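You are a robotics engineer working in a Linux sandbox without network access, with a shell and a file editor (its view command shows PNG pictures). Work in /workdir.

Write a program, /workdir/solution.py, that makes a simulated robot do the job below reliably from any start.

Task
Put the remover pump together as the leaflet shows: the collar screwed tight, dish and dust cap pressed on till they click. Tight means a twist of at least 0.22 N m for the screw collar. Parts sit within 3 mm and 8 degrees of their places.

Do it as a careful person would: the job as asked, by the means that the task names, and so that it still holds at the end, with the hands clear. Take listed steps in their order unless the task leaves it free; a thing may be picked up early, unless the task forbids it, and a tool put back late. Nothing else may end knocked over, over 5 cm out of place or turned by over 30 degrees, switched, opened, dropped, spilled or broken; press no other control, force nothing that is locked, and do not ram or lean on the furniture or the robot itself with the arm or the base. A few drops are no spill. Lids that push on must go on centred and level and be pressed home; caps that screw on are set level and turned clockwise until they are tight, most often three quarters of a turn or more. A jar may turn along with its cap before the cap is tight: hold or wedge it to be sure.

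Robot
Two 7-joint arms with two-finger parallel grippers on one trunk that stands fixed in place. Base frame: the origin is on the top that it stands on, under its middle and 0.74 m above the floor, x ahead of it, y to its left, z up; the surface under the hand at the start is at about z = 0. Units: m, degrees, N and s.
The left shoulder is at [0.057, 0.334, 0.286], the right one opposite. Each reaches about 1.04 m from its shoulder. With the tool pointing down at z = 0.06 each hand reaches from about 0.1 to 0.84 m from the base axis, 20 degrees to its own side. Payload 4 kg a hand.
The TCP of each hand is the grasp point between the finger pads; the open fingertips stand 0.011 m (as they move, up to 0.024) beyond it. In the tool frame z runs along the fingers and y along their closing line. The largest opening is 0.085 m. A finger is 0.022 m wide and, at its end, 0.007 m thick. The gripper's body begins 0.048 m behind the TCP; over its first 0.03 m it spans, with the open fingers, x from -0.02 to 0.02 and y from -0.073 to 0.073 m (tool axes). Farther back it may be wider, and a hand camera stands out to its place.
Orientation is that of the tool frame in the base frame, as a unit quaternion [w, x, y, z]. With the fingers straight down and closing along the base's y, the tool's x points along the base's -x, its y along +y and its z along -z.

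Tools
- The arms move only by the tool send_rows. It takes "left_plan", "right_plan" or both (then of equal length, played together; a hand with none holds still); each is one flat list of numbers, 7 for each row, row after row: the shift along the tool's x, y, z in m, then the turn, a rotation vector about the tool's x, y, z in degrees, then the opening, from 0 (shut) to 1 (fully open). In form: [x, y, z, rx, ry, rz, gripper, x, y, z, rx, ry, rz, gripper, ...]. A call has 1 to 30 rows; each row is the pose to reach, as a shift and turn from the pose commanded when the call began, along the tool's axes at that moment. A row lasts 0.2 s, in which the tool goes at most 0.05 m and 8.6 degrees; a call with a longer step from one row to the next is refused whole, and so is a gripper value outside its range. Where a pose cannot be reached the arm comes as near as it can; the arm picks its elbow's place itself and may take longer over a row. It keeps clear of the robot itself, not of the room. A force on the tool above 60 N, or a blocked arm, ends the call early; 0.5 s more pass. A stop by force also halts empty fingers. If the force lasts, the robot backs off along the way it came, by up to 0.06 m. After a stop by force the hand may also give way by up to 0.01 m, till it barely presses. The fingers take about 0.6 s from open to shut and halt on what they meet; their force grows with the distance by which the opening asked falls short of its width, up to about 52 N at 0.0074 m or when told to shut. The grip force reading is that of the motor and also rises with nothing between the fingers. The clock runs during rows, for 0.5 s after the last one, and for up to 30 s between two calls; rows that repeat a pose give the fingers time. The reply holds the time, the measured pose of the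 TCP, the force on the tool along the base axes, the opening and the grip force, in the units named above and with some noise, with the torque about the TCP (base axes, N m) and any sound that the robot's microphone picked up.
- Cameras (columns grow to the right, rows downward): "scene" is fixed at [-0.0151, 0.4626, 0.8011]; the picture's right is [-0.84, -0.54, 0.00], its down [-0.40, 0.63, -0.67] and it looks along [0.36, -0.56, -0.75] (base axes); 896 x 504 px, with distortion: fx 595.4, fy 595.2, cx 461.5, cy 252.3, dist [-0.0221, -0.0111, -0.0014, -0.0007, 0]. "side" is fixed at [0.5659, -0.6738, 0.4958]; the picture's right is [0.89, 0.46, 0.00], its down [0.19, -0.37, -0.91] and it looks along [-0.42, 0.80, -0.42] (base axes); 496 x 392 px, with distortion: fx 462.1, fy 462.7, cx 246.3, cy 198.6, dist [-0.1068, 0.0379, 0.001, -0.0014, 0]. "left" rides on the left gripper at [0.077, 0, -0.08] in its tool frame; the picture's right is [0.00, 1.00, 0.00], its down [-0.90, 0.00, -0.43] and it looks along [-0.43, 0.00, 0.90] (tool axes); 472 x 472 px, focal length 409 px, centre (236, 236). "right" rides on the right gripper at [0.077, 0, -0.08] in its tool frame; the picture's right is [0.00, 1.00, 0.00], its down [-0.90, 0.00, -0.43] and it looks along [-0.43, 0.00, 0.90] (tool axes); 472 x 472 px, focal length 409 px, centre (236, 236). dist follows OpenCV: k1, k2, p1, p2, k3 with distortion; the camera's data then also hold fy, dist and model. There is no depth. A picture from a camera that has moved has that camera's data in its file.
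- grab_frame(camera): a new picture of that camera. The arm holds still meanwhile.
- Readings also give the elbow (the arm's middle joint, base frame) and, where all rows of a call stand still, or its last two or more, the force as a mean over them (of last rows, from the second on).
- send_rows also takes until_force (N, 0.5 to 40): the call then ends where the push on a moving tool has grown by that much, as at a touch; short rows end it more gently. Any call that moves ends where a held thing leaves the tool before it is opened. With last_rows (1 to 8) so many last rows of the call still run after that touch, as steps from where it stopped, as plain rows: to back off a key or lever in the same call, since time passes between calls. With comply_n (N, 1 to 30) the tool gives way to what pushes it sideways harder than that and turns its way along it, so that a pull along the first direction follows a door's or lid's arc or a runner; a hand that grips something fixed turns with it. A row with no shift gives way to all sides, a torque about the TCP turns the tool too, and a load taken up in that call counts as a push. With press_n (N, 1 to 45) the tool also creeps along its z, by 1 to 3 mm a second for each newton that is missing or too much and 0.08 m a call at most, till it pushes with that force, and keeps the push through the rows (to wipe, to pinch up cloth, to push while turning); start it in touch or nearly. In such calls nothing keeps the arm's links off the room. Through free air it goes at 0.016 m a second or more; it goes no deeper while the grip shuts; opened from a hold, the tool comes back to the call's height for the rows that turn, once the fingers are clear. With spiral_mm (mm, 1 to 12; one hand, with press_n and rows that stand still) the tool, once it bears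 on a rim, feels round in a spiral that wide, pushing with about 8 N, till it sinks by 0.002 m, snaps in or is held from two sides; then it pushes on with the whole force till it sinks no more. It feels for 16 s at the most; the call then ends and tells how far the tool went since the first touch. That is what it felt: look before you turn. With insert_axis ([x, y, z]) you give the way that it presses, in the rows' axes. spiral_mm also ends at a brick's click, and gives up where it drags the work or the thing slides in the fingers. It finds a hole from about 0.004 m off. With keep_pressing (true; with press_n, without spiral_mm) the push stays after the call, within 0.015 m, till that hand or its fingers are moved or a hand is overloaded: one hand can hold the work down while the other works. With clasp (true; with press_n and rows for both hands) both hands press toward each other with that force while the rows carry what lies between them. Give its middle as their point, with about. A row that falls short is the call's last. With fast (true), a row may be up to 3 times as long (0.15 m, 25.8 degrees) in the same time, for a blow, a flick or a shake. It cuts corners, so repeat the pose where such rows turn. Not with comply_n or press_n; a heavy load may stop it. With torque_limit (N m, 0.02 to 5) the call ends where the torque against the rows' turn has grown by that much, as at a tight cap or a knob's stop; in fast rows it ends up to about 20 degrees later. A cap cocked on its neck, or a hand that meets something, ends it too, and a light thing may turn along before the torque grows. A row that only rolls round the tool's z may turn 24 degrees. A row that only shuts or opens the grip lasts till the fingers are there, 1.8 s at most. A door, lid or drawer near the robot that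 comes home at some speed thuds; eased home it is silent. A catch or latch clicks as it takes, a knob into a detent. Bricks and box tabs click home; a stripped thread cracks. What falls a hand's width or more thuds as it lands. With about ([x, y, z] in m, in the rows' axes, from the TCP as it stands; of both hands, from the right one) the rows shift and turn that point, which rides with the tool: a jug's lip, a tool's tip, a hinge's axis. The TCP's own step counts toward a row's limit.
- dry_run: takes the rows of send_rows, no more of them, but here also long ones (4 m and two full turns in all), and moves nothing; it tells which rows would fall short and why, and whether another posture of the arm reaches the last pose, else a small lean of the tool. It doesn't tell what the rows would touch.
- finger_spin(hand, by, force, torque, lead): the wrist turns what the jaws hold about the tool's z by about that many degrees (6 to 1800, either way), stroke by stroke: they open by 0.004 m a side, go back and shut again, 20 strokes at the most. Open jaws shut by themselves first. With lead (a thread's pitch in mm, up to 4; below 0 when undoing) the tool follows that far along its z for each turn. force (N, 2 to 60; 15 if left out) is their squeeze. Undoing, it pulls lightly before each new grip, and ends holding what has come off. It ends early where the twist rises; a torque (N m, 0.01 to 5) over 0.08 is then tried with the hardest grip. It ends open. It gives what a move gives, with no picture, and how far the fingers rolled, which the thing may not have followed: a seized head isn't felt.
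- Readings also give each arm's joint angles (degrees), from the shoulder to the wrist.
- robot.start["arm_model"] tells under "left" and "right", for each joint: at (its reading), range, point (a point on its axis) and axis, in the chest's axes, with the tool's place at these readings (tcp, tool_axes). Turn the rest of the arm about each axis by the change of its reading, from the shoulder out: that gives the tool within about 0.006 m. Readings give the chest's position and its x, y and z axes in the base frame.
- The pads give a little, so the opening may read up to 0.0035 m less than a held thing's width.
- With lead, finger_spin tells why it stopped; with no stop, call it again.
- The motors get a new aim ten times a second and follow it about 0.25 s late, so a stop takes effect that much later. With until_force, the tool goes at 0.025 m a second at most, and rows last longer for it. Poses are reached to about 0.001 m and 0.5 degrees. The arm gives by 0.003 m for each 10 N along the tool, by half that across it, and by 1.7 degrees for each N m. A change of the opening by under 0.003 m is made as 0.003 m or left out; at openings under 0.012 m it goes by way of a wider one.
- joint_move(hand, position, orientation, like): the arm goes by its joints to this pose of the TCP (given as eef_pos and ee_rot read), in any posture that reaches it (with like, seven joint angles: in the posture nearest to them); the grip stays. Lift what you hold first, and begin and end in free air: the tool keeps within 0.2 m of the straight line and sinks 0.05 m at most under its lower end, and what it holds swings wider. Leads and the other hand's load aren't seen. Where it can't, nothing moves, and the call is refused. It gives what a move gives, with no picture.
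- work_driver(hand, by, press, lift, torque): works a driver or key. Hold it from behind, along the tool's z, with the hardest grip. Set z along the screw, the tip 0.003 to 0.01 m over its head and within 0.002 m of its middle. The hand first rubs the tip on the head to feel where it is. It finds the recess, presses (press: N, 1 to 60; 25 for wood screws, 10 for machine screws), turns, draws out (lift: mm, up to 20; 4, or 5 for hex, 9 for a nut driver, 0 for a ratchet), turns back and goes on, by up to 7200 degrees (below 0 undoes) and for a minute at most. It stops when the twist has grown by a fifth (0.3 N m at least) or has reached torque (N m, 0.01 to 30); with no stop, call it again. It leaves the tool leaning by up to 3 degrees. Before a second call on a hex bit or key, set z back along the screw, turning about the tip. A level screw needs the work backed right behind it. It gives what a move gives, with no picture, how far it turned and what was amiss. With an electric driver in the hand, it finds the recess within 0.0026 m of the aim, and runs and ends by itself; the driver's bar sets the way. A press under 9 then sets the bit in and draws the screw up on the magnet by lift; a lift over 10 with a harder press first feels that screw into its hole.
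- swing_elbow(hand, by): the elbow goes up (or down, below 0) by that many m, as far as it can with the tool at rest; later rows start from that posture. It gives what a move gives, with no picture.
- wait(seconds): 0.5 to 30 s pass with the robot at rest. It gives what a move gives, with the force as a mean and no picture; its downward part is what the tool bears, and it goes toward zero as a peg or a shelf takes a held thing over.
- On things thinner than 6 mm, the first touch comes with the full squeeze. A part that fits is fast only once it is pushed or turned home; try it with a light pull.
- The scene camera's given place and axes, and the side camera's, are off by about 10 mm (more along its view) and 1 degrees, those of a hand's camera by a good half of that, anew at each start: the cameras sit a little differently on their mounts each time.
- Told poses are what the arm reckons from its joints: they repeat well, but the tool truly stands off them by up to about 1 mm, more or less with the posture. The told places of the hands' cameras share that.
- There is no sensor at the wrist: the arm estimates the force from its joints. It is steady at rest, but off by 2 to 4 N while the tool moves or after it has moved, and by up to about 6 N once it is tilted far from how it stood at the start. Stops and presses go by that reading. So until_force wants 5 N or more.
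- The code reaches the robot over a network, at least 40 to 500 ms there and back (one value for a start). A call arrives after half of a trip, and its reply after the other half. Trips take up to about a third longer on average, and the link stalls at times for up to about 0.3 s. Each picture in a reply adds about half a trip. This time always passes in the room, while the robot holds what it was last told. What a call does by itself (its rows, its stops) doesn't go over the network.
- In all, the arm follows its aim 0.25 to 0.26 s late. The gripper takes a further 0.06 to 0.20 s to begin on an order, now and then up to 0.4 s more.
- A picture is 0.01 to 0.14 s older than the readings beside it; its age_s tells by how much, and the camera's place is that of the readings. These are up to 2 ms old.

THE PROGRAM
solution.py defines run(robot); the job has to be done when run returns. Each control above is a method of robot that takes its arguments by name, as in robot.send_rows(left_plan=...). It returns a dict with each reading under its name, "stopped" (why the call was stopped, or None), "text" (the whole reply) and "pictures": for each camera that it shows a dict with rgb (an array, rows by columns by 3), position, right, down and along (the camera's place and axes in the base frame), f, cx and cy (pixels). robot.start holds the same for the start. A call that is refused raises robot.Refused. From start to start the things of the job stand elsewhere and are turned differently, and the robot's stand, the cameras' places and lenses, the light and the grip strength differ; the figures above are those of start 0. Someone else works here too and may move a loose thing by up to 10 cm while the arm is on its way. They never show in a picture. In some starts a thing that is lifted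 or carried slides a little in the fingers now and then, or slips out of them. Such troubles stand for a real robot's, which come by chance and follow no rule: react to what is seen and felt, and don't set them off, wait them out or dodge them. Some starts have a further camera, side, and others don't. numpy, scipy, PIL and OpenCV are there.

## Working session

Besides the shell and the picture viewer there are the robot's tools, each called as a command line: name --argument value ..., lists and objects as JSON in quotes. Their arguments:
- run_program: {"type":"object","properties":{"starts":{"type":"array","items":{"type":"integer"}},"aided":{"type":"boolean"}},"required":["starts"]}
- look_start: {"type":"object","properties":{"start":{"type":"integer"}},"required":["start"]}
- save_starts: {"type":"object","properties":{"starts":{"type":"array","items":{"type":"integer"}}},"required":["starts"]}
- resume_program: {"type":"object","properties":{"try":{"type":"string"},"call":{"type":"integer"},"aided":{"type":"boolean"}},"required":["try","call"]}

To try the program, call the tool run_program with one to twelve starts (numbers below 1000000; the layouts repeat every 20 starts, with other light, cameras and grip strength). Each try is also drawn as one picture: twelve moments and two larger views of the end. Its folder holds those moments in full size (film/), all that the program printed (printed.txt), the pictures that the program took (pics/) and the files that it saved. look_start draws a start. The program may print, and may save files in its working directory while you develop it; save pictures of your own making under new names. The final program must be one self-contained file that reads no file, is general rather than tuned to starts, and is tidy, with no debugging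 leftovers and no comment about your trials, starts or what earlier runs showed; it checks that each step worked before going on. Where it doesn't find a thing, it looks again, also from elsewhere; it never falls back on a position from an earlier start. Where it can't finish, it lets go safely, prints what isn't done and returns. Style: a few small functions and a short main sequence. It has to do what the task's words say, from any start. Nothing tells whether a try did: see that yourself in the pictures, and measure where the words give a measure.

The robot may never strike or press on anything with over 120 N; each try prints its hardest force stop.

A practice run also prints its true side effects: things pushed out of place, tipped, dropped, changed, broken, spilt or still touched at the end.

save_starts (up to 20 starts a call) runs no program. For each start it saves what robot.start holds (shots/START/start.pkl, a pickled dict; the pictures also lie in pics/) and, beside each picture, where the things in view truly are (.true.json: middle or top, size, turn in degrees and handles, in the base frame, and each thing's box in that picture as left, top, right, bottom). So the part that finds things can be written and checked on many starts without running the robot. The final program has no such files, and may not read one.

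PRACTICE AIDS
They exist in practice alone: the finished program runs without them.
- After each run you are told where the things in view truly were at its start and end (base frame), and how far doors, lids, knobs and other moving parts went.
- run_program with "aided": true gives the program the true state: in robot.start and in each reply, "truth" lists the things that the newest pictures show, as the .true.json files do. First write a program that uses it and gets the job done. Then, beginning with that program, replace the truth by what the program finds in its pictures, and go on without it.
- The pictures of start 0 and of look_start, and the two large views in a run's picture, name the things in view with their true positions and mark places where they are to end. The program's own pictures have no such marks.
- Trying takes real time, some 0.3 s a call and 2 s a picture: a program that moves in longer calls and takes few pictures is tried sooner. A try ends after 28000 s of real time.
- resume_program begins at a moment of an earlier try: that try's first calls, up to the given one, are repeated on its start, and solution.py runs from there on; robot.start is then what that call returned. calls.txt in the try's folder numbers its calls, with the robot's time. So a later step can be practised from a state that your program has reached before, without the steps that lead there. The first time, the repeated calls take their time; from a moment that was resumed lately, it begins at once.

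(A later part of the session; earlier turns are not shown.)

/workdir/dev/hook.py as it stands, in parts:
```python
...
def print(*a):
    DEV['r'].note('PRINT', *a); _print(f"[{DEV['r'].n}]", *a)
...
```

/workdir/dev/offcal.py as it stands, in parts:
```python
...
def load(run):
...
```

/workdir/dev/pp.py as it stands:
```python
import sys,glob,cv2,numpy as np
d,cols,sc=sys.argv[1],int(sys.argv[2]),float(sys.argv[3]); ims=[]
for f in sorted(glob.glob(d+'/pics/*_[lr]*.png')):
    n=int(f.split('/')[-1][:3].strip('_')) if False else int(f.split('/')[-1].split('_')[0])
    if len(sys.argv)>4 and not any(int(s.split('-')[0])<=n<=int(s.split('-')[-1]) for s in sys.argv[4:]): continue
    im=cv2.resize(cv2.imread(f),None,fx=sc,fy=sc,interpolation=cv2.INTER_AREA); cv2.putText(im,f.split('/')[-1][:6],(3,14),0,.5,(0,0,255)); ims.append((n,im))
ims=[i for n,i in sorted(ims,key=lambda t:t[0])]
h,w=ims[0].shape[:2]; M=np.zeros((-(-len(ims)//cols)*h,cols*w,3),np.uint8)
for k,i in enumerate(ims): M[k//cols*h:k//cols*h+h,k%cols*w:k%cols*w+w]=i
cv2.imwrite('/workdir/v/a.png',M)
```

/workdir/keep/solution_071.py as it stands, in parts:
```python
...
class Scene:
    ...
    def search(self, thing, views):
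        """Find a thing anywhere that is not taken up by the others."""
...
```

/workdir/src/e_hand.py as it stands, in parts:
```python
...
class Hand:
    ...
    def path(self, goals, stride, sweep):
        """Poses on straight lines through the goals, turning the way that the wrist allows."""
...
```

run_program --starts '[390,391,392,393,394,395,396,397,398,399]'

```text
start 390: the program ran to its end; ended at 594 s after 297 calls; force stops 0; side effects: none; picture: runs/071_start390/film.png
truly, at the start (base frame, m): neck seal middle [0.211, 0.048, 0.02], turned -91.0 degrees; pump barrel middle [0.34, 0.114, 0.019], turned 94.0 degrees; coil spring middle [0.382, -0.179, 0.014], turned 11.0 degrees; pump plunger middle [0.213, 0.128, 0.026], turned -91.0 degrees; screw collar middle [0.289, -0.139, 0.025], turned -91.0 degrees; pump dish middle [0.329, -0.277, 0.015], turned -64.0 degrees; dust cap middle [0.379, -0.121, 0.02], turned -80.0 degrees; ribbon reel middle [0.54, -0.367, 0.015], turned -1.0 degrees; remover pump leaflet middle [0.52, -0.047, 0.133], turned -91.0 degrees; ribbon reel middle [0.498, -0.497, 0.015], turned -1.0 degrees; pump bottle middle [0.29, -0.044, 0.051], turned -91.0 degrees; small work board middle [0.25, -0.043, 0.037], turned -91.0 degrees
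truly, at the end (base frame, m): neck seal middle [0.297, -0.047, 0.09], turned -100.0 degrees; pump barrel middle [0.297, -0.047, 0.06], turned 180.0 degrees; coil spring middle [0.296, -0.047, 0.08], turned 5.0 degrees; pump plunger middle [0.297, -0.047, 0.11], turned -89.0 degrees; screw collar middle [0.296, -0.047, 0.092], turned -109.0 degrees; pump dish middle [0.297, -0.047, 0.125], turned -76.0 degrees; dust cap middle [0.296, -0.047, 0.117], turned -80.0 degrees; washing tub middle [0.263, 0.512, 0.043], turned -1.0 degrees; hand towel middle [0.222, -0.937, 0.15], its own corners [[0.092, -1.152, 0.142], [0.101, -1.151, 0.148], [0.105, -1.154, 0.154], [0.098, -1.136, 0.16]], 26% lying open; ribbon reel middle [0.498, -0.497, 0.015], turned -1.0 degrees
The pump is assembled.

start 391: the program ran to its end; ended at 838 s after 404 calls; force stops 0; side effects: none; picture: runs/071_start391/film.png
truly, at the start (base frame, m): neck seal middle [0.233, 0.181, 0.02], turned -88.0 degrees; pump barrel middle [0.398, 0.291, 0.011], turned -15.0 degrees; coil spring middle [0.297, 0.16, 0.024], turned -119.0 degrees; pump plunger middle [0.344, 0.32, 0.026], turned -100.0 degrees; screw collar middle [0.382, -0.023, 0.021], turned 134.0 degrees; pump dish middle [0.234, 0.027, 0.018], turned 82.0 degrees; dust cap middle [0.292, -0.112, 0.03], turned -119.0 degrees; pump bottle middle [0.316, 0.094, 0.051], turned -88.0 degrees; remover pump leaflet middle [0.546, 0.101, 0.133], turned -88.0 degrees; small work board middle [0.276, 0.092, 0.037], turned -88.0 degrees; ribbon reel middle [0.582, -0.218, 0.015], turned 2.0 degrees; wrapping paper pack middle [0.552, 0.532, 0.016], turned -85.0 degrees
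truly, at the end (base frame, m): neck seal middle [0.312, 0.057, 0.029], turned 121.0 degrees; pump barrel middle [0.398, 0.291, 0.011], turned -15.0 degrees; coil spring middle [0.297, 0.16, 0.024], turned -119.0 degrees; pump plunger middle [0.344, 0.32, 0.026], turned -100.0 degrees; screw collar middle [0.382, -0.023, 0.021], turned 134.0 degrees; pump dish middle [0.234, 0.027, 0.018], turned 82.0 degrees; dust cap middle [0.292, -0.112, 0.03], turned -119.0 degrees; hand towel middle [0.291, -0.802, 0.15], its own corners [[0.172, -1.023, 0.142], [0.18, -1.022, 0.148], [0.185, -1.024, 0.154], [0.177, -1.006, 0.16]], 26% lying open; purple shorts middle [0.242, 0.64, 0.038], its own corners (two of the hem, then the upper outer ends) [[0.233, 0.594, 0.005], [0.364, 0.608, 0.005], [0.358, 0.712, 0.01], [0.209, 0.733, 0.006]], the middle of its top edge [0.317, 0.663, 0.005], 18% lying open; washing tub middle [0.263, 0.647, 0.043], turned 2.0 degrees; wrapping paper pack middle [0.552, 0.532, 0.016], turned -85.0 degrees
Trouble with the seal: it does not sit on the bottle
Trouble with the seal: it is not to be seen
Trouble with the seal: it is not to be seen
Trouble with the seal: it is not to be seen
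Trouble with the seal: it is not where it was
Trouble with the seal: it is not where it was
Trouble with the seal: it is not to be seen
Trouble with the seal: it is not to be seen
Trouble with the seal: it lay awkwardly, and was moved clear
Trouble with the seal: it is not to be seen
Trouble with the seal: it is not to be seen
Trouble with the seal: it is not where it was
Trouble with the seal: it is not to be seen
Trouble with the seal: it is not to be seen
Trouble with the seal: it is not to be seen
Trouble with the seal: it is not to be seen
Trouble with the seal: it is not to be seen
Trouble with the seal: it is not to be seen
Trouble with the seal: it is not to be seen
Trouble with the seal: it is not to be seen
Trouble with the seal: it is not to be seen
Trouble with the seal: it is not to be seen
Trouble with the seal: it is not to be seen
Not done: seal, barrel, spring, plunger, collar, dish, cap

start 392: the program ran to its end; ended at 632 s after 332 calls; force stops 0; side effects: none; picture: runs/071_start392/film.png
truly, at the start (base frame, m): neck seal middle [0.246, 0.009, 0.02], turned -96.0 degrees; pump barrel middle [0.377, -0.006, 0.016], turned 106.0 degrees; coil spring middle [0.291, 0.054, 0.024], turned 152.0 degrees; pump plunger middle [0.261, 0.16, 0.016], turned -170.0 degrees; screw collar middle [0.325, -0.166, 0.025], turned 83.0 degrees; pump dish middle [0.242, -0.06, 0.018], turned -167.0 degrees; dust cap middle [0.385, -0.21, 0.02], turned -15.0 degrees; remover pump leaflet middle [0.545, -0.123, 0.133], turned -96.0 degrees; pump bottle middle [0.316, -0.089, 0.051], turned -96.0 degrees; small work board middle [0.276, -0.085, 0.037], turned -96.0 degrees
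truly, at the end (base frame, m): neck seal middle [0.324, -0.094, 0.09], turned -104.0 degrees; pump barrel middle [0.324, -0.093, 0.06], turned 124.0 degrees; coil spring middle [0.325, -0.093, 0.08], turned 148.0 degrees; pump plunger middle [0.324, -0.093, 0.11], turned -179.0 degrees; screw collar middle [0.323, -0.093, 0.092], turned 68.0 degrees; pump dish middle [0.324, -0.093, 0.125], turned -164.0 degrees; dust cap middle [0.323, -0.093, 0.117], turned -16.0 degrees; purple shorts middle [0.322, 0.462, 0.038], its own corners (two of the hem, then the upper outer ends) [[0.306, 0.418, 0.005], [0.437, 0.413, 0.005], [0.447, 0.516, 0.01], [0.303, 0.558, 0.006]], the middle of its top edge [0.4, 0.474, 0.005], 18% lying open; washing tub middle [0.343, 0.466, 0.043], turned -6.0 degrees; ribbon reel middle [0.478, -0.561, 0.015], turned -6.0 degrees; hand towel middle [0.16, -0.972, 0.15], its own corners [[0.01, -1.173, 0.142], [0.019, -1.173, 0.148], [0.023, -1.176, 0.154], [0.018, -1.157, 0.16]], 26% lying open; ribbon reel middle [0.533, -0.436, 0.015], turned -6.0 degrees
Trouble with the dish: it is not where it was
The pump is assembled.

start 393: the program ran to its end; ended at 847 s after 435 calls; force stops 0; side effects: none; picture: runs/071_start393/film.png
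truly, at the start (base frame, m): neck seal middle [0.183, 0.057, 0.02], turned -96.0 degrees; pump barrel middle [0.289, 0.026, 0.019], turned -59.0 degrees; coil spring middle [0.202, -0.026, 0.024], turned 18.0 degrees; pump plunger middle [0.21, 0.221, 0.016], turned -134.0 degrees; screw collar middle [0.299, -0.132, 0.024], turned 151.0 degrees; pump dish middle [0.225, -0.3, 0.008], turned -2.0 degrees; dust cap middle [0.207, -0.164, 0.03], turned -162.0 degrees; ribbon reel middle [0.475, -0.385, 0.015], turned -6.0 degrees; ribbon reel middle [0.423, -0.51, 0.015], turned -6.0 degrees; remover pump leaflet middle [0.462, -0.06, 0.133], turned -101.0 degrees; pump bottle middle [0.254, -0.04, 0.051], turned -96.0 degrees
truly, at the end (base frame, m): neck seal middle [0.258, -0.041, 0.09], turned -105.0 degrees; pump barrel middle [0.257, -0.042, 0.06], turned -19.0 degrees; coil spring middle [0.257, -0.041, 0.08], turned 3.0 degrees; pump plunger middle [0.257, -0.042, 0.11], turned -160.0 degrees; screw collar middle [0.257, -0.041, 0.092], turned 133.0 degrees; pump dish middle [0.257, -0.042, 0.125], turned -2.0 degrees; dust cap middle [0.257, -0.041, 0.117], turned 89.0 degrees; purple shorts middle [0.254, 0.511, 0.038], its own corners (two of the hem, then the upper outer ends) [[0.239, 0.467, 0.005], [0.37, 0.463, 0.005], [0.378, 0.567, 0.01], [0.234, 0.607, 0.006]], the middle of its top edge [0.331, 0.524, 0.005], 18% lying open; washing tub middle [0.275, 0.515, 0.043], turned -6.0 degrees; ribbon reel middle [0.423, -0.51, 0.015], turned -6.0 degrees; hand towel middle [0.109, -0.925, 0.15], its own corners [[-0.038, -1.128, 0.142], [-0.03, -1.128, 0.148], [-0.025, -1.131, 0.154], [-0.031, -1.112, 0.16]], 26% lying open; ribbon reel middle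 [0.475, -0.385, 0.015], turned -6.0 degrees
Trouble with the cap: it did not land on its seat
Trouble with the cap: it did not land on its seat
Trouble with the cap: it is not where it was
The pump is assembled.

start 394: the program ran to its end; ended at 565 s after 281 calls; force stops 0; side effects: none; picture: runs/071_start394/film.png
truly, at the start (base frame, m): neck seal middle [0.241, 0.093, 0.02], turned -91.0 degrees; pump barrel middle [0.406, 0.161, 0.011], turned 12.0 degrees; coil spring middle [0.369, 0.205, 0.024], turned 166.0 degrees; pump plunger middle [0.278, 0.269, 0.016], turned 33.0 degrees; screw collar middle [0.397, -0.003, 0.015], turned 102.0 degrees; pump dish middle [0.302, -0.224, 0.018], turned 166.0 degrees; dust cap middle [0.347, -0.159, 0.03], turned -170.0 degrees; remover pump leaflet middle [0.549, -0.004, 0.133], turned -91.0 degrees; pump bottle middle [0.319, 0.001, 0.051], turned -91.0 degrees; ribbon reel middle [0.567, -0.325, 0.015], turned -1.0 degrees; wrapping paper pack middle [0.579, 0.425, 0.016], turned -88.0 degrees; small work board middle [0.279, 0.002, 0.037], turned -91.0 degrees; ribbon reel middle [0.524, -0.454, 0.015], turned -1.0 degrees
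truly, at the end (base frame, m): pump barrel middle [0.323, 0.005, 0.06], turned 24.0 degrees; screw collar middle [0.323, 0.006, 0.092], turned 82.0 degrees; dust cap middle [0.323, 0.006, 0.117], turned -168.0 degrees; purple shorts middle [0.276, 0.551, 0.038], its own corners (two of the hem, then the upper outer ends) [[0.264, 0.506, 0.005], [0.395, 0.512, 0.005], [0.396, 0.616, 0.01], [0.248, 0.645, 0.006]], the middle of its top edge [0.352, 0.569, 0.005], 18% lying open; washing tub middle [0.297, 0.557, 0.043], turned -1.0 degrees; hand towel middle [0.243, -0.892, 0.15], its own corners [[0.112, -1.106, 0.142], [0.121, -1.105, 0.148], [0.125, -1.108, 0.154], [0.118, -1.09, 0.16]], 26% lying open; ribbon reel middle [0.524, -0.454, 0.015], turned -1.0 degrees
The pump is assembled.

start 395: the program ran to its end; ended at 574 s after 306 calls; force stops 0; side effects: none; picture: runs/071_start395/film.png
truly, at the start (base frame, m): neck seal middle [0.284, 0.163, 0.02], turned -92.0 degrees; pump barrel middle [0.418, 0.241, 0.015], turned 123.0 degrees; coil spring middle [0.326, -0.027, 0.024], turned 59.0 degrees; pump plunger middle [0.346, 0.296, 0.026], turned -108.0 degrees; screw collar middle [0.434, 0.034, 0.015], turned 35.0 degrees; pump dish middle [0.351, -0.191, 0.008], turned 111.0 degrees; dust cap middle [0.289, -0.13, 0.03], turned 4.0 degrees; pump bottle middle [0.361, 0.071, 0.051], turned -92.0 degrees; remover pump leaflet middle [0.59, 0.064, 0.133], turned -92.0 degrees; ribbon reel middle [0.605, -0.257, 0.015], turned -2.0 degrees; small work board middle [0.321, 0.072, 0.037], turned -92.0 degrees; ribbon reel middle [0.561, -0.386, 0.015], turned -2.0 degrees
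truly, at the end (base frame, m): neck seal middle [0.37, 0.071, 0.09], turned -92.0 degrees; pump barrel middle [0.369, 0.07, 0.06], turned 13.0 degrees; coil spring middle [0.369, 0.07, 0.08], turned 54.0 degrees; pump plunger middle [0.369, 0.07, 0.11], turned -103.0 degrees; screw collar middle [0.369, 0.07, 0.092], turned 20.0 degrees; pump dish middle [0.369, 0.07, 0.125], turned 109.0 degrees; dust cap middle [0.369, 0.07, 0.117], turned 4.0 degrees; hand towel middle [0.277, -0.821, 0.15], its own corners [[0.144, -1.034, 0.142], [0.152, -1.033, 0.148], [0.157, -1.036, 0.154], [0.15, -1.018, 0.16]], 26% lying open; purple shorts middle [0.323, 0.621, 0.038], its own corners (two of the hem, then the upper outer ends) [[0.31, 0.576, 0.005], [0.441, 0.581, 0.005], [0.443, 0.685, 0.01], [0.296, 0.715, 0.006]], the middle of its top edge [0.399, 0.639, 0.005], 18% lying open; washing tub middle [0.343, 0.627, 0.043], turned -2.0 degrees
The pump is assembled.

start 396: the program ran to its end; ended at 620 s after 321 calls; force stops 0; side effects: none; picture: runs/071_start396/film.png
truly, at the start (base frame, m): neck seal middle [0.251, 0.131, 0.02], turned -88.0 degrees; pump barrel middle [0.387, -0.141, 0.019], turned -31.0 degrees; coil spring middle [0.283, 0.008, 0.024], turned 13.0 degrees; pump plunger middle [0.279, 0.307, 0.016], turned -84.0 degrees; screw collar middle [0.396, -0.022, 0.022], turned 111.0 degrees; pump dish middle [0.256, -0.049, 0.018], turned -88.0 degrees; dust cap middle [0.297, -0.177, 0.03], turned 95.0 degrees; remover pump leaflet middle [0.554, 0.107, 0.133], turned -86.0 degrees; pump bottle middle [0.334, 0.044, 0.051], turned -88.0 degrees; small work board middle [0.294, 0.043, 0.037], turned -88.0 degrees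; ribbon reel middle [0.602, -0.265, 0.015], turned 2.0 degrees; ribbon reel middle [0.567, -0.397, 0.015], turned 2.0 degrees
truly, at the end (base frame, m): neck seal middle [0.336, 0.055, 0.09], turned -94.0 degrees; pump barrel middle [0.335, 0.056, 0.06], turned -145.0 degrees; coil spring middle [0.336, 0.056, 0.08], turned 10.0 degrees; pump plunger middle [0.335, 0.055, 0.11], turned -92.0 degrees; screw collar middle [0.335, 0.055, 0.092], turned 101.0 degrees; pump dish middle [0.335, 0.055, 0.125], turned -86.0 degrees; dust cap middle [0.335, 0.055, 0.117], turned 101.0 degrees; hand towel middle [0.315, -0.852, 0.15], its own corners [[0.198, -1.073, 0.142], [0.207, -1.072, 0.148], [0.211, -1.075, 0.154], [0.203, -1.057, 0.16]], 26% lying open; purple shorts middle [0.256, 0.59, 0.038], its own corners (two of the hem, then the upper outer ends) [[0.248, 0.545, 0.005], [0.378, 0.559, 0.005], [0.372, 0.663, 0.01], [0.223, 0.683, 0.006]], the middle of its top edge [0.331, 0.614, 0.005], 18% lying open; washing tub middle [0.277, 0.598, 0.043], turned 2.0 degrees; wrapping paper pack middle [0.567, 0.484, 0.016], turned -85.0 degrees
Trouble with the collar: it is not where it was
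The pump is assembled.

start 397: the program ran to its end; ended at 629 s after 357 calls; force stops 0; side effects: none; picture: runs/071_start397/film.png
truly, at the start (base frame, m): neck seal middle [0.188, 0.067, 0.02], turned -95.0 degrees; pump barrel middle [0.341, 0.001, 0.011], turned 148.0 degrees; coil spring middle [0.335, 0.094, 0.007], turned -99.0 degrees; pump plunger middle [0.275, 0.237, 0.006], turned 37.0 degrees; screw collar middle [0.288, -0.115, 0.025], turned -30.0 degrees; pump dish middle [0.165, -0.296, 0.008], turned 81.0 degrees; dust cap middle [0.262, -0.199, 0.03], turned 37.0 degrees; ribbon reel middle [0.489, -0.369, 0.015], turned -5.0 degrees; remover pump leaflet middle [0.49, -0.048, 0.133], turned -95.0 degrees; pump bottle middle [0.261, -0.03, 0.051], turned -95.0 degrees; ribbon reel middle [0.439, -0.495, 0.015], turned -5.0 degrees; small work board middle [0.221, -0.026, 0.037], turned -95.0 degrees
truly, at the end (base frame, m): neck seal middle [0.265, -0.031, 0.09], turned -106.0 degrees; pump barrel middle [0.265, -0.03, 0.06], turned 97.0 degrees; coil spring middle [0.265, -0.031, 0.08], turned 29.0 degrees; pump plunger middle [0.265, -0.03, 0.11], turned -84.0 degrees; screw collar middle [0.265, -0.031, 0.092], turned -42.0 degrees; pump dish middle [0.265, -0.03, 0.125], turned 83.0 degrees; dust cap middle [0.265, -0.031, 0.117], turned 35.0 degrees; washing tub middle [0.27, 0.527, 0.043], turned -5.0 degrees; ribbon reel middle [0.439, -0.495, 0.015], turned -5.0 degrees; hand towel middle [0.134, -0.917, 0.15], its own corners [[-0.009, -1.123, 0.142], [0.0, -1.122, 0.148], [0.004, -1.126, 0.154], [-0.002, -1.107, 0.16]], 26% lying open
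The pump is assembled.

start 398: the program ran to its end; ended at 559 s after 303 calls; force stops 0; side effects: none; picture: runs/071_start398/film.png
truly, at the start (base frame, m): neck seal middle [0.32, 0.154, 0.02], turned -96.0 degrees; pump barrel middle [0.477, -0.026, 0.011], turned -4.0 degrees; coil spring middle [0.384, -0.092, 0.024], turned 68.0 degrees; pump plunger middle [0.457, 0.276, 0.026], turned -93.0 degrees; screw collar middle [0.387, -0.025, 0.025], turned 41.0 degrees; pump dish middle [0.3, -0.025, 0.018], turned -96.0 degrees; dust cap middle [0.317, -0.142, 0.03], turned -50.0 degrees; ribbon reel middle [0.612, -0.288, 0.015], turned -6.0 degrees; remover pump leaflet middle [0.619, 0.033, 0.133], turned -96.0 degrees; pump bottle middle [0.39, 0.057, 0.051], turned -96.0 degrees; ribbon reel middle [0.559, -0.413, 0.015], turned -6.0 degrees; small work board middle [0.351, 0.061, 0.037], turned -96.0 degrees; wrapping paper pack middle [0.683, 0.459, 0.016], turned -93.0 degrees
truly, at the end (base frame, m): neck seal middle [0.398, 0.056, 0.09], turned -100.0 degrees; pump barrel middle [0.397, 0.056, 0.06], turned -159.0 degrees; coil spring middle [0.397, 0.055, 0.08], turned 56.0 degrees; pump plunger middle [0.398, 0.055, 0.11], turned -97.0 degrees; screw collar middle [0.398, 0.056, 0.092], turned 25.0 degrees; pump dish middle [0.398, 0.055, 0.125], turned -91.0 degrees; dust cap middle [0.398, 0.056, 0.117], turned -54.0 degrees; hand towel middle [0.245, -0.828, 0.15], its own corners [[0.097, -1.03, 0.142], [0.106, -1.03, 0.148], [0.11, -1.034, 0.154], [0.105, -1.015, 0.16]], 26% lying open; purple shorts middle [0.391, 0.608, 0.038], its own corners (two of the hem, then the upper outer ends) [[0.376,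 0.564, 0.005], [0.507, 0.56, 0.005], [0.515, 0.664, 0.01], [0.371, 0.704, 0.006]], the middle of its top edge [0.468, 0.621, 0.005], 18% lying open; washing tub middle [0.412, 0.612, 0.043], turned -6.0 degrees
The pump is assembled.

start 399: the program ran to its end; ended at 521 s after 273 calls; force stops 0; side effects: none; picture: runs/071_start399/film.png
truly, at the start (base frame, m): neck seal middle [0.228, 0.158, 0.02], turned -85.0 degrees; pump barrel middle [0.342, 0.27, 0.02], turned 66.0 degrees; coil spring middle [0.399, 0.036, 0.014], turned 47.0 degrees; pump plunger middle [0.229, 0.203, 0.026], turned 44.0 degrees; screw collar middle [0.315, -0.138, 0.025], turned 106.0 degrees; pump dish middle [0.25, 0.065, 0.018], turned 176.0 degrees; dust cap middle [0.403, -0.063, 0.02], turned -41.0 degrees; remover pump leaflet middle [0.544, 0.098, 0.133], turned -85.0 degrees; pump bottle middle [0.316, 0.076, 0.051], turned -85.0 degrees; wrapping paper pack middle [0.524, 0.528, 0.016], turned -82.0 degrees; small work board middle [0.276, 0.072, 0.037], turned -85.0 degrees
truly, at the end (base frame, m): neck seal middle [0.32, 0.072, 0.09], turned -81.0 degrees; pump barrel middle [0.32, 0.073, 0.06], turned 2.0 degrees; coil spring middle [0.32, 0.074, 0.08], turned 44.0 degrees; pump plunger middle [0.32, 0.073, 0.11], turned 43.0 degrees; screw collar middle [0.32, 0.072, 0.092], turned 91.0 degrees; pump dish middle [0.32, 0.073, 0.125], turned 176.0 degrees; dust cap middle [0.32, 0.072, 0.117], turned -41.0 degrees; hand towel middle [0.345, -0.82, 0.15], its own corners [[0.24, -1.047, 0.142], [0.248, -1.045, 0.148], [0.253, -1.048, 0.154], [0.244, -1.03, 0.16]], 26% lying open; purple shorts middle [0.209, 0.617, 0.038],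 its own corners (two of the hem, then the upper outer ends) [[0.202, 0.571, 0.005], [0.332, 0.592, 0.005], [0.32, 0.696, 0.01], [0.17, 0.708, 0.006]], the middle of its top edge [0.282, 0.645, 0.005], 18% lying open; washing tub middle [0.229, 0.625, 0.043], turned 5.0 degrees; wrapping paper pack middle [0.524, 0.528, 0.016], turned -82.0 degrees
The pump is assembled.
```

```bash
cd /workdir && ls runs/071_start391/pics/*_[lr]*.png | sed 's/.*\///; s/.png//' | sort -n | head -32 | tr '\n' ' '; python3 dev/pp.py runs/071_start391 5 .6 40-100 && cp v/a.png v/b.png; python3 - <<'E'
import json,glob,os,numpy as np,cv2
ps=sorted([p for p in glob.glob('runs/071_start394/pics/*.json') if not os.path.basename(p).startswith('000')], key=lambda p:int(os.path.basename(p).split('_')[0]))
ims=[]
for p in ps[10:]:
    j=json.load(open(p)); d=np.array([.321,.003,.105])-j['position']; z=d@j['along']; u,v=236+409*(d@j['right'])/z,236+409*(d@j['down'])/z
    if z<.2 and abs(u-236)<80 and 60<v<400:
        im=cv2.resize(cv2.getRectSubPix(cv2.imread(p[:-4]+'png'),(260,260),(u,v)),(130,130),interpolation=cv2.INTER_AREA); cv2.putText(im,os.path.basename(p)[:3],(3,12),0,.4,(0,0,255)); ims.append(im)
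cols=10;h=w=130; M=np.zeros((-(-len(ims)//cols)*h,cols*w,3),np.uint8)
for k,i in enumerate(ims): M[k//cols*h:k//cols*h+h,k%cols*w:k%cols*w+w]=i
cv2.imwrite('v/a.png',M)
E
```

```text
000_left 000_right 010_left 013_left 015_left 018_left 022_left 026_right 029_right 031_right 034_right 038_right 042_right 045_right 055_right 057_right 062_right 064_right 067_right 069_right 085_right 087_right 095_left 097_left 099_left 104_right 106_right 109_right 113_left 115_left 117_left 121_right 
```

View /workdir/v/a.png

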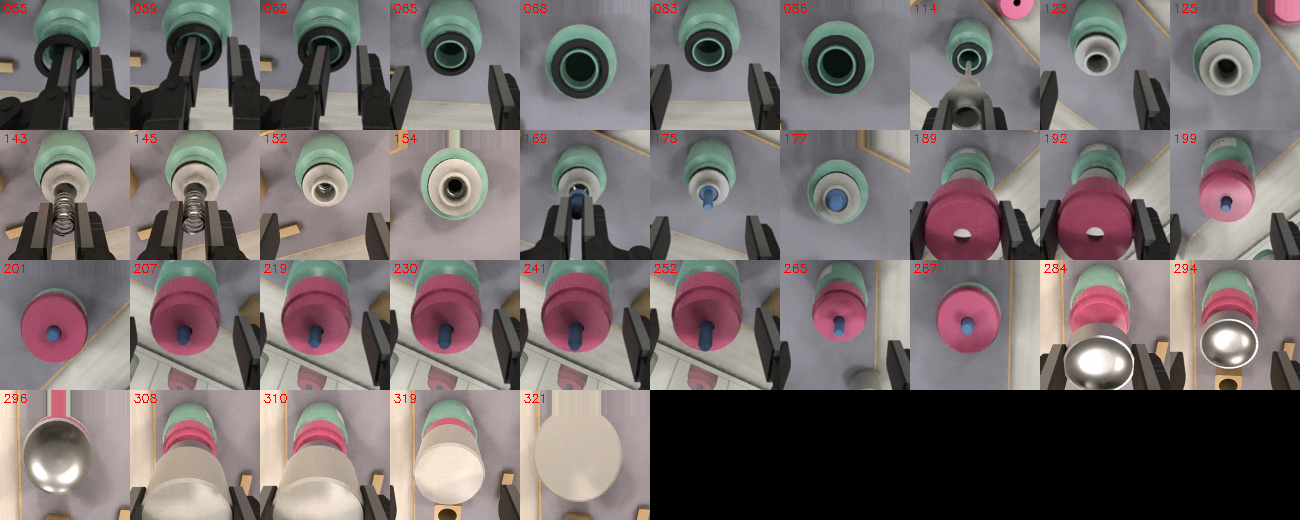

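View /workdir/v/b.png

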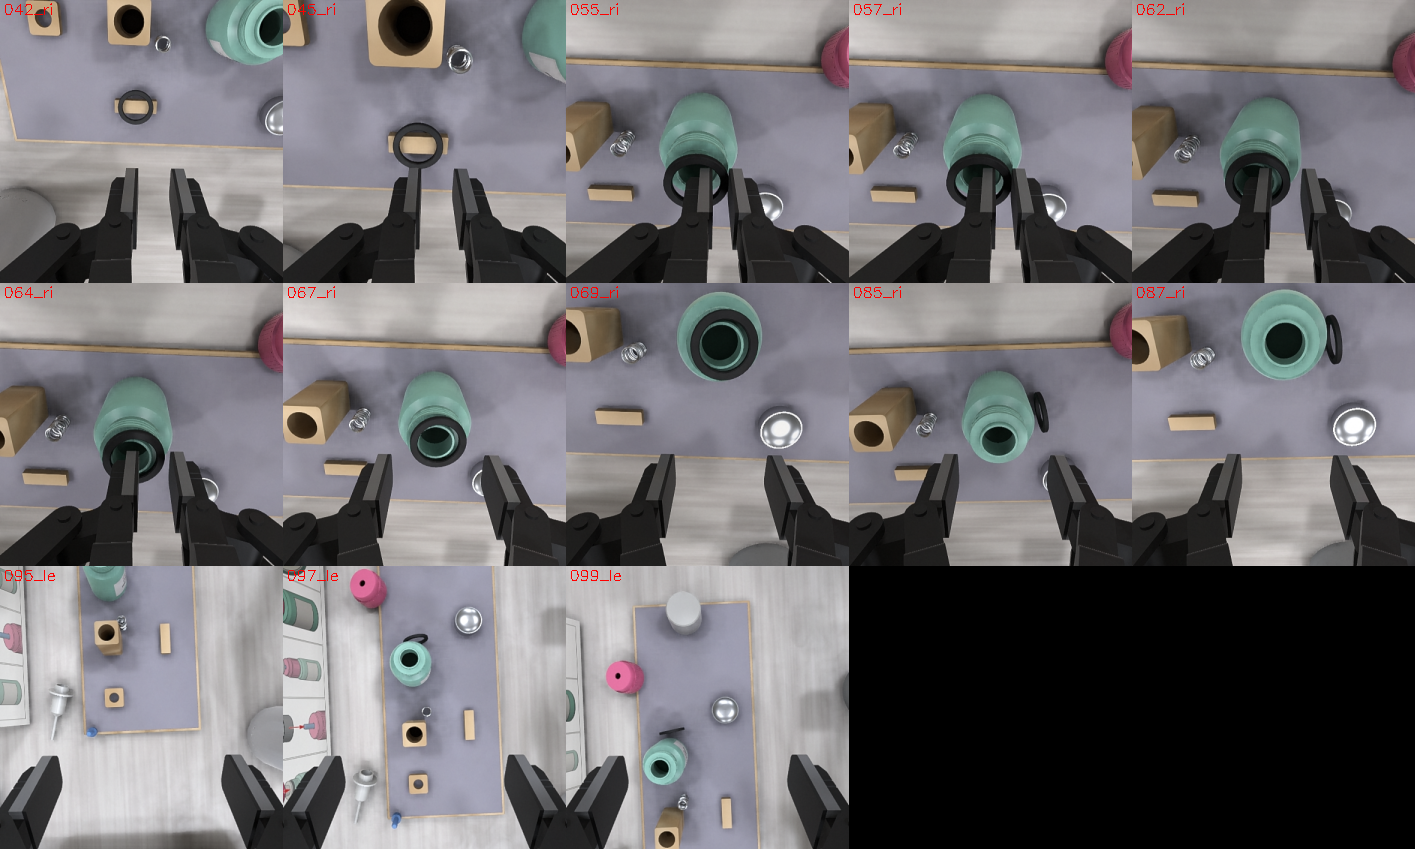

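```bash
cd /workdir && awk '{d=$2-p; p=$2; if ($1>=44 && $1<=72) printf "%s:%s:%.1f ", $1, substr($4,1,4), d}' runs/071_start391/calls.txt; echo; for s in 360 361 366; do grep -B2 -A8 "press_n': 25" runs/060_start$s/trace.txt | head -9 | sed -E 's/ t=[0-9.]+//; s/ M=\[[^]]*\]//; s/ q=.*//' | cut -c1-130; echo; done; cat > solution.py <<'E'
def run(robot):
    s=robot.start
    print({k[6:]:v for k,v in s.items() if k.startswith('right') and ('force' in k or 'pos' in k or 'width' in k)}, s['stopped'])
E
```

```text
44:grab:0.1 45:send:1.1 46:send:1.9 47:send:1.7 48:grab:0.2 49:send:1.7 50:grab:0.2 51:send:1.1 52:send:1.4 53:grab:0.2 54:send:1.3 55:grab:0.2 56:dry_:0.6 57:send:2.0 58:send:2.1 59:send:2.7 60:send:2.5 61:send:2.5 62:send:1.2 63:send:1.3 64:send:1.4 65:send:0.9 66:send:0.8 67:send:1.4 68:grab:0.2 69:send:1.2 70:grab:0.2 71:send:5.2 72:send:1.1 
60 r p=[325.9 0.9 137.8] F=[-0.3 1.3 3.2] w=28.5/0.1  
61 r p=[326.2 2.6 117.2] F=[-0.1 0.7 2.3] w=28.5/0.3 {'until_force': 5} ["stopped in row 10 (right hand): the force on the tool ch
62 r p=[327.0 2.8 115.4] F=[-2.2 -1.8 24.4] w=28.8/3.1 {'press_n': 25} 
63 r p=[327.0 3.5 114.8] F=[-2.3 -2.6 43.4] w=29.5/5.8 {'press_n': 45} 
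64 r p=[327.1 3.5 115.2] F=[-0.8 -0.5 19.9] w=28.5/1.3  
65 r p=[327.1 3.5 115.3] F=[0.1 0.9 8.0] w=28.5/0.7  
66 r p=[327.3 3.6 115.5] F=[0.0 0.7 4.6] w=28.0/0.5  
67 r p=[326.8 2.5 125.2] F=[0.6 -0.3 -1.0] w=28.0/0.0  ['stopped in row 1 (right hand): the held thing left the tool; the commande
68 r p=[327.2 3.1 138.5] F=[-0.3 -0.8 -2.6] w=28.0/0.1  

56 r p=[331.4 81.7 135.9] F=[0.7 -0.4 0.5] w=28.1/0.1  
57 r p=[331.2 81.9 117.2] F=[0.7 -0.5 0.9] w=28.1/0.1 {'until_force': 5} ["stopped in row 10 (right hand): the force on the tool c
58 r p=[331.7 83.1 115.2] F=[-0.9 -2.5 23.8] w=28.4/2.5 {'press_n': 25} 
59 r p=[332.2 83.5 114.9] F=[-2.8 -5.6 44.6] w=29.0/8.4 {'press_n': 45} 
60 r p=[332.4 84.3 115.3] F=[-1.0 -1.8 23.0] w=28.1/3.1  
61 r p=[332.6 84.8 115.5] F=[-1.1 -1.1 10.7] w=27.1/0.0  
62 r p=[332.7 84.7 115.6] F=[-0.5 -0.2 5.2] w=26.7/0.0  
63 r p=[332.8 84.3 115.8] F=[0.5 -0.5 4.0] w=26.7/1.0  ['stopped in row 3 (right hand): the held thing left the tool; the commande
64 r p=[333.0 84.2 125.8] F=[-0.2 -0.2 0.6] w=26.7/0.0  

56 r p=[282.4 29.0 136.4] F=[-0.2 0.2 1.6] w=27.9/0.1  
57 r p=[282.8 29.7 117.1] F=[0.5 -0.4 3.5] w=27.9/0.2 {'until_force': 5} ["stopped in row 11 (right hand): the force on the tool c
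58 r p=[283.2 30.4 115.3] F=[-1.6 -3.8 25.9] w=28.5/2.4 {'press_n': 25} 
59 r p=[283.6 31.6 115.0] F=[-2.4 -5.9 45.7] w=29.5/6.5 {'press_n': 45} 
60 r p=[283.7 31.4 115.4] F=[-0.4 -2.7 18.3] w=27.9/1.1  
61 r p=[284.1 31.3 115.5] F=[-0.1 -1.6 8.3] w=27.6/0.1  
62 r p=[284.2 31.4 115.5] F=[0.0 -0.9 4.5] w=27.6/0.0  
63 r p=[283.7 30.6 123.7] F=[-1.0 0.7 0.4] w=27.6/0.0  ['stopped in row 1 (right hand): the held thing left the tool; the commande
64 r p=[283.9 30.9 138.7] F=[-0.3 0.1 -1.0] w=27.6/0.2  
```

resume_program --try "071_start391" --call 66

```text
start 391: the program ran to its end; ended at 140 s after 0 calls; force stops 0; side effects: none; picture: runs/072_start391/film.png
truly, at the start (base frame, m): neck seal middle [0.233, 0.181, 0.02], turned -88.0 degrees; pump barrel middle [0.398, 0.291, 0.011], turned -15.0 degrees; coil spring middle [0.297, 0.16, 0.024], turned -119.0 degrees; pump plunger middle [0.344, 0.32, 0.026], turned -100.0 degrees; screw collar middle [0.382, -0.023, 0.021], turned 134.0 degrees; pump dish middle [0.234, 0.027, 0.018], turned 82.0 degrees; dust cap middle [0.292, -0.112, 0.03], turned -119.0 degrees; pump bottle middle [0.316, 0.094, 0.051], turned -88.0 degrees; remover pump leaflet middle [0.546, 0.101, 0.133], turned -88.0 degrees; small work board middle [0.276, 0.092, 0.037], turned -88.0 degrees; ribbon reel middle [0.582, -0.218, 0.015], turned 2.0 degrees; wrapping paper pack middle [0.552, 0.532, 0.016], turned -85.0 degrees
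truly, at the end (base frame, m): neck seal middle [0.312, 0.057, 0.029], turned 121.0 degrees; pump barrel middle [0.398, 0.291, 0.011], turned -15.0 degrees; coil spring middle [0.297, 0.16, 0.024], turned -119.0 degrees; pump plunger middle [0.344, 0.32, 0.026], turned -100.0 degrees; screw collar middle [0.382, -0.023, 0.021], turned 134.0 degrees; pump dish middle [0.234, 0.027, 0.018], turned 82.0 degrees; dust cap middle [0.292, -0.112, 0.03], turned -119.0 degrees; pump bottle middle [0.318, 0.095, 0.051], turned -89.0 degrees; small work board middle [0.276, 0.092, 0.037], turned -88.0 degrees; remover pump leaflet middle [0.546, 0.101, 0.133], turned -88.0 degrees; purple shorts middle [0.242, 0.64, 0.038], its own corners (two of the hem, then the upper outer ends) [[0.233, 0.594, 0.005], [0.364, 0.608, 0.005], [0.358, 0.712, 0.01], [0.209, 0.733, 0.006]], the middle of its top edge [0.317, 0.663, 0.005], 18% lying open; washing tub middle [0.263, 0.647, 0.043], turned 2.0 degrees; wrapping paper pack middle [0.552, 0.532, 0.016], turned -85.0 degrees; ribbon reel middle [0.582, -0.218, 0.015], turned 2.0 degrees
{'eef_pos': [0.3171, 0.0946, 0.1391], 'force': [-2.8, 0.9, -0.5], 'grip_width': 0.028, 'grip_force': 0.1} None
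```

```bash
cd /workdir && cp keep/solution_071.py solution.py; python3 - <<'E'
import glob,re
rows=[]
for f in sorted(glob.glob('runs/049_*/trace.txt')+glob.glob('runs/060_*/trace.txt')+glob.glob('runs/048_*/trace.txt')):
    L=open(f).read().split('\n')
    i=next((k for k,l in enumerate(L) if "'press_n': 25" in l),None)
    if i is None: continue
    def s(rng):
        for k in rng:
            if L[k].startswith('## sight seal'):
                n=lambda l:[float(x) for x in re.findall(r'-?\d+\.\d+',l)]
                a,b=n(L[k]),n(L[k-1]); return 'h %.1f tilt %.1f off %.1f'%(a[2]-b[2],a[3],((a[0]-b[0])**2+(a[1]-b[1])**2)**.5)
    w=[re.search(r'w=([\d.]+)',l).group(1) for l in L[i-1:i+8] if 'w=' in l]
    print(f[14:17],s(range(i,0,-1)),'->',s(range(i,len(L))),w[0],min(w,key=float))
E
```

```text
330 h 78.9 tilt 3.0 off 0.5 -> h 76.7 tilt 1.9 off 0.4 28.3 28.1
331 h 79.6 tilt 0.8 off 0.3 -> h 77.8 tilt 2.0 off 0.8 28.4 28.4
332 h 79.1 tilt 0.9 off 0.5 -> h 76.3 tilt 1.9 off 0.4 28.0 28.0
333 h 79.1 tilt 1.9 off 0.6 -> h 77.3 tilt 1.0 off 0.4 28.3 27.6
334 h 80.3 tilt 0.9 off 0.4 -> h 77.9 tilt 1.5 off 0.6 27.5 27.5
335 h 80.0 tilt 1.2 off 0.4 -> h 77.9 tilt 1.8 off 0.7 28.5 28.1
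336 h 78.9 tilt 0.8 off 0.4 -> h 77.2 tilt 1.1 off 0.3 28.1 28.1
337 h 78.0 tilt 2.2 off 0.6 -> h 77.3 tilt 0.3 off 0.5 28.5 27.9
338 h 79.7 tilt 2.4 off 0.8 -> h 77.9 tilt 1.0 off 0.7 28.0 28.0
339 h 79.6 tilt 0.6 off 0.3 -> h 77.5 tilt 1.3 off 0.6 28.5 27.6
360 h 79.9 tilt 2.1 off 0.5 -> h 77.0 tilt 0.4 off 0.7 28.5 28.0
361 h 78.3 tilt 2.7 off 0.7 -> h 76.5 tilt 1.2 off 0.3 28.1 26.7
362 h 77.7 tilt 2.3 off 0.6 -> h 77.4 tilt 1.1 off 0.5 27.6 27.6
363 h 78.2 tilt 1.9 off 1.1 -> h 77.6 tilt 0.9 off 0.8 28.0 27.6
364 h 78.3 tilt 2.7 off 0.7 -> h 77.3 tilt 0.9 off 0.4 27.5 26.9
365 h 79.6 tilt 0.3 off 0.6 -> h 77.3 tilt 0.9 off 0.5 27.8 27.8
366 h 78.0 tilt 1.3 off 0.7 -> h 77.1 tilt 0.9 off 0.5 27.9 27.6
367 h 78.3 tilt 3.2 off 0.7 -> h 77.2 tilt 0.2 off 0.6 27.6 27.6
368 h 79.1 tilt 2.1 off 1.6 -> h 77.8 tilt 0.7 off 0.7 28.1 27.5
369 h 78.6 tilt 1.2 off 0.8 -> h 76.8 tilt 0.8 off 0.3 28.1 28.1
```

```bash
cd /workdir && cat > solution.py <<'E'
def run(robot):
    s=robot.start
    print({k[6:]:v for k,v in s.items() if k.startswith('right') and ('force' in k or 'pos' in k or 'width' in k)}, s['stopped'])
    robot.grab_frame(camera='right')
E
```

```text
(no output)
```

resume_program --try "071_start391" --call 61

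```text
start 391: the program ran to its end; ended at 135 s after 1 calls; force stops 0; side effects: rp seal is still touched; picture: runs/073_start391/film.png
truly, at the start (base frame, m): neck seal middle [0.233, 0.181, 0.02], turned -88.0 degrees; pump barrel middle [0.398, 0.291, 0.011], turned -15.0 degrees; coil spring middle [0.297, 0.16, 0.024], turned -119.0 degrees; pump plunger middle [0.344, 0.32, 0.026], turned -100.0 degrees; screw collar middle [0.382, -0.023, 0.021], turned 134.0 degrees; pump dish middle [0.234, 0.027, 0.018], turned 82.0 degrees; dust cap middle [0.292, -0.112, 0.03], turned -119.0 degrees; pump bottle middle [0.316, 0.094, 0.051], turned -88.0 degrees; remover pump leaflet middle [0.546, 0.101, 0.133], turned -88.0 degrees; small work board middle [0.276, 0.092, 0.037], turned -88.0 degrees; ribbon reel middle [0.582, -0.218, 0.015], turned 2.0 degrees; wrapping paper pack middle [0.552, 0.532, 0.016], turned -85.0 degrees
truly, at the end (base frame, m): neck seal middle [0.318, 0.092, 0.092], turned -78.0 degrees; pump barrel middle [0.398, 0.291, 0.011], turned -15.0 degrees; coil spring middle [0.297, 0.16, 0.024], turned -119.0 degrees; pump plunger middle [0.344, 0.32, 0.026], turned -100.0 degrees; screw collar middle [0.382, -0.023, 0.021], turned 134.0 degrees; pump dish middle [0.234, 0.027, 0.018], turned 82.0 degrees; dust cap middle [0.292, -0.112, 0.03], turned -119.0 degrees; pump bottle middle [0.317, 0.095, 0.05], turned -88.0 degrees; small work board middle [0.276, 0.092, 0.037], turned -88.0 degrees; remover pump leaflet middle [0.546, 0.101, 0.133], turned -88.0 degrees; purple shorts middle [0.242, 0.64, 0.038], its own corners (two of the hem, then the upper outer ends) [[0.233, 0.594, 0.005], [0.364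, 0.608, 0.005], [0.358, 0.712, 0.01], [0.209, 0.733, 0.006]], the middle of its top edge [0.317, 0.663, 0.005], 18% lying open; washing tub middle [0.263, 0.647, 0.043], turned 2.0 degrees; wrapping paper pack middle [0.552, 0.532, 0.016], turned -85.0 degrees; ribbon reel middle [0.582, -0.218, 0.015], turned 2.0 degrees
{'eef_pos': [0.3168, 0.0945, 0.1139], 'force': [-3.7, -4.2, 43.4], 'mean force': [-3.97, -4.9, 44.33], 'grip_width': 0.0325, 'grip_force': 15.5} None
```

resume_program --try "071_start391" --call 64

```text
start 391: the program ran to its end; ended at 139 s after 1 calls; force stops 0; side effects: rp seal is still touched; picture: runs/074_start391/film.png
truly, at the start (base frame, m): neck seal middle [0.233, 0.181, 0.02], turned -88.0 degrees; pump barrel middle [0.398, 0.291, 0.011], turned -15.0 degrees; coil spring middle [0.297, 0.16, 0.024], turned -119.0 degrees; pump plunger middle [0.344, 0.32, 0.026], turned -100.0 degrees; screw collar middle [0.382, -0.023, 0.021], turned 134.0 degrees; pump dish middle [0.234, 0.027, 0.018], turned 82.0 degrees; dust cap middle [0.292, -0.112, 0.03], turned -119.0 degrees; pump bottle middle [0.316, 0.094, 0.051], turned -88.0 degrees; remover pump leaflet middle [0.546, 0.101, 0.133], turned -88.0 degrees; small work board middle [0.276, 0.092, 0.037], turned -88.0 degrees; ribbon reel middle [0.582, -0.218, 0.015], turned 2.0 degrees; wrapping paper pack middle [0.552, 0.532, 0.016], turned -85.0 degrees
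truly, at the end (base frame, m): neck seal middle [0.317, 0.077, 0.084], turned -75.0 degrees; pump barrel middle [0.398, 0.291, 0.011], turned -15.0 degrees; coil spring middle [0.297, 0.16, 0.024], turned -119.0 degrees; pump plunger middle [0.344, 0.32, 0.026], turned -100.0 degrees; screw collar middle [0.382, -0.023, 0.021], turned 134.0 degrees; pump dish middle [0.234, 0.027, 0.018], turned 82.0 degrees; dust cap middle [0.292, -0.112, 0.03], turned -119.0 degrees; pump bottle middle [0.318, 0.095, 0.05], turned -89.0 degrees; small work board middle [0.276, 0.092, 0.037], turned -88.0 degrees; remover pump leaflet middle [0.546, 0.101, 0.133], turned -88.0 degrees; purple shorts middle [0.242, 0.64, 0.038], its own corners (two of the hem, then the upper outer ends) [[0.233, 0.594, 0.005], [0.364, 0.608, 0.005], [0.358, 0.712, 0.01], [0.209, 0.733, 0.006]], the middle of its top edge [0.317, 0.663, 0.005], 18% lying open; washing tub middle [0.263, 0.647, 0.043], turned 2.0 degrees; wrapping paper pack middle [0.552, 0.532, 0.016], turned -85.0 degrees; ribbon reel middle [0.582, -0.218, 0.015], turned 2.0 degrees
{'eef_pos': [0.3171, 0.0949, 0.1121], 'force': [-0.6, 0.5, 2.3], 'grip_width': 0.028, 'grip_force': 0.6} stopped in row 3 (right hand): the held thing left the tool; the commanded pose is now the measured one
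```

```bash
cd /workdir && cp keep/solution_071.py solution.py; python3 - <<'E'
import glob,cv2,numpy as np
ims=[cv2.imread(sorted(glob.glob(d+'/pics/*right.png'))[-1])[130:400,100:370] for d in sorted(glob.glob('runs/07[34]_start391'))]
cv2.imwrite('v/a.png',cv2.resize(np.hstack(ims),None,fx=1.5,fy=1.5))
E
```

```text
(no output)
```

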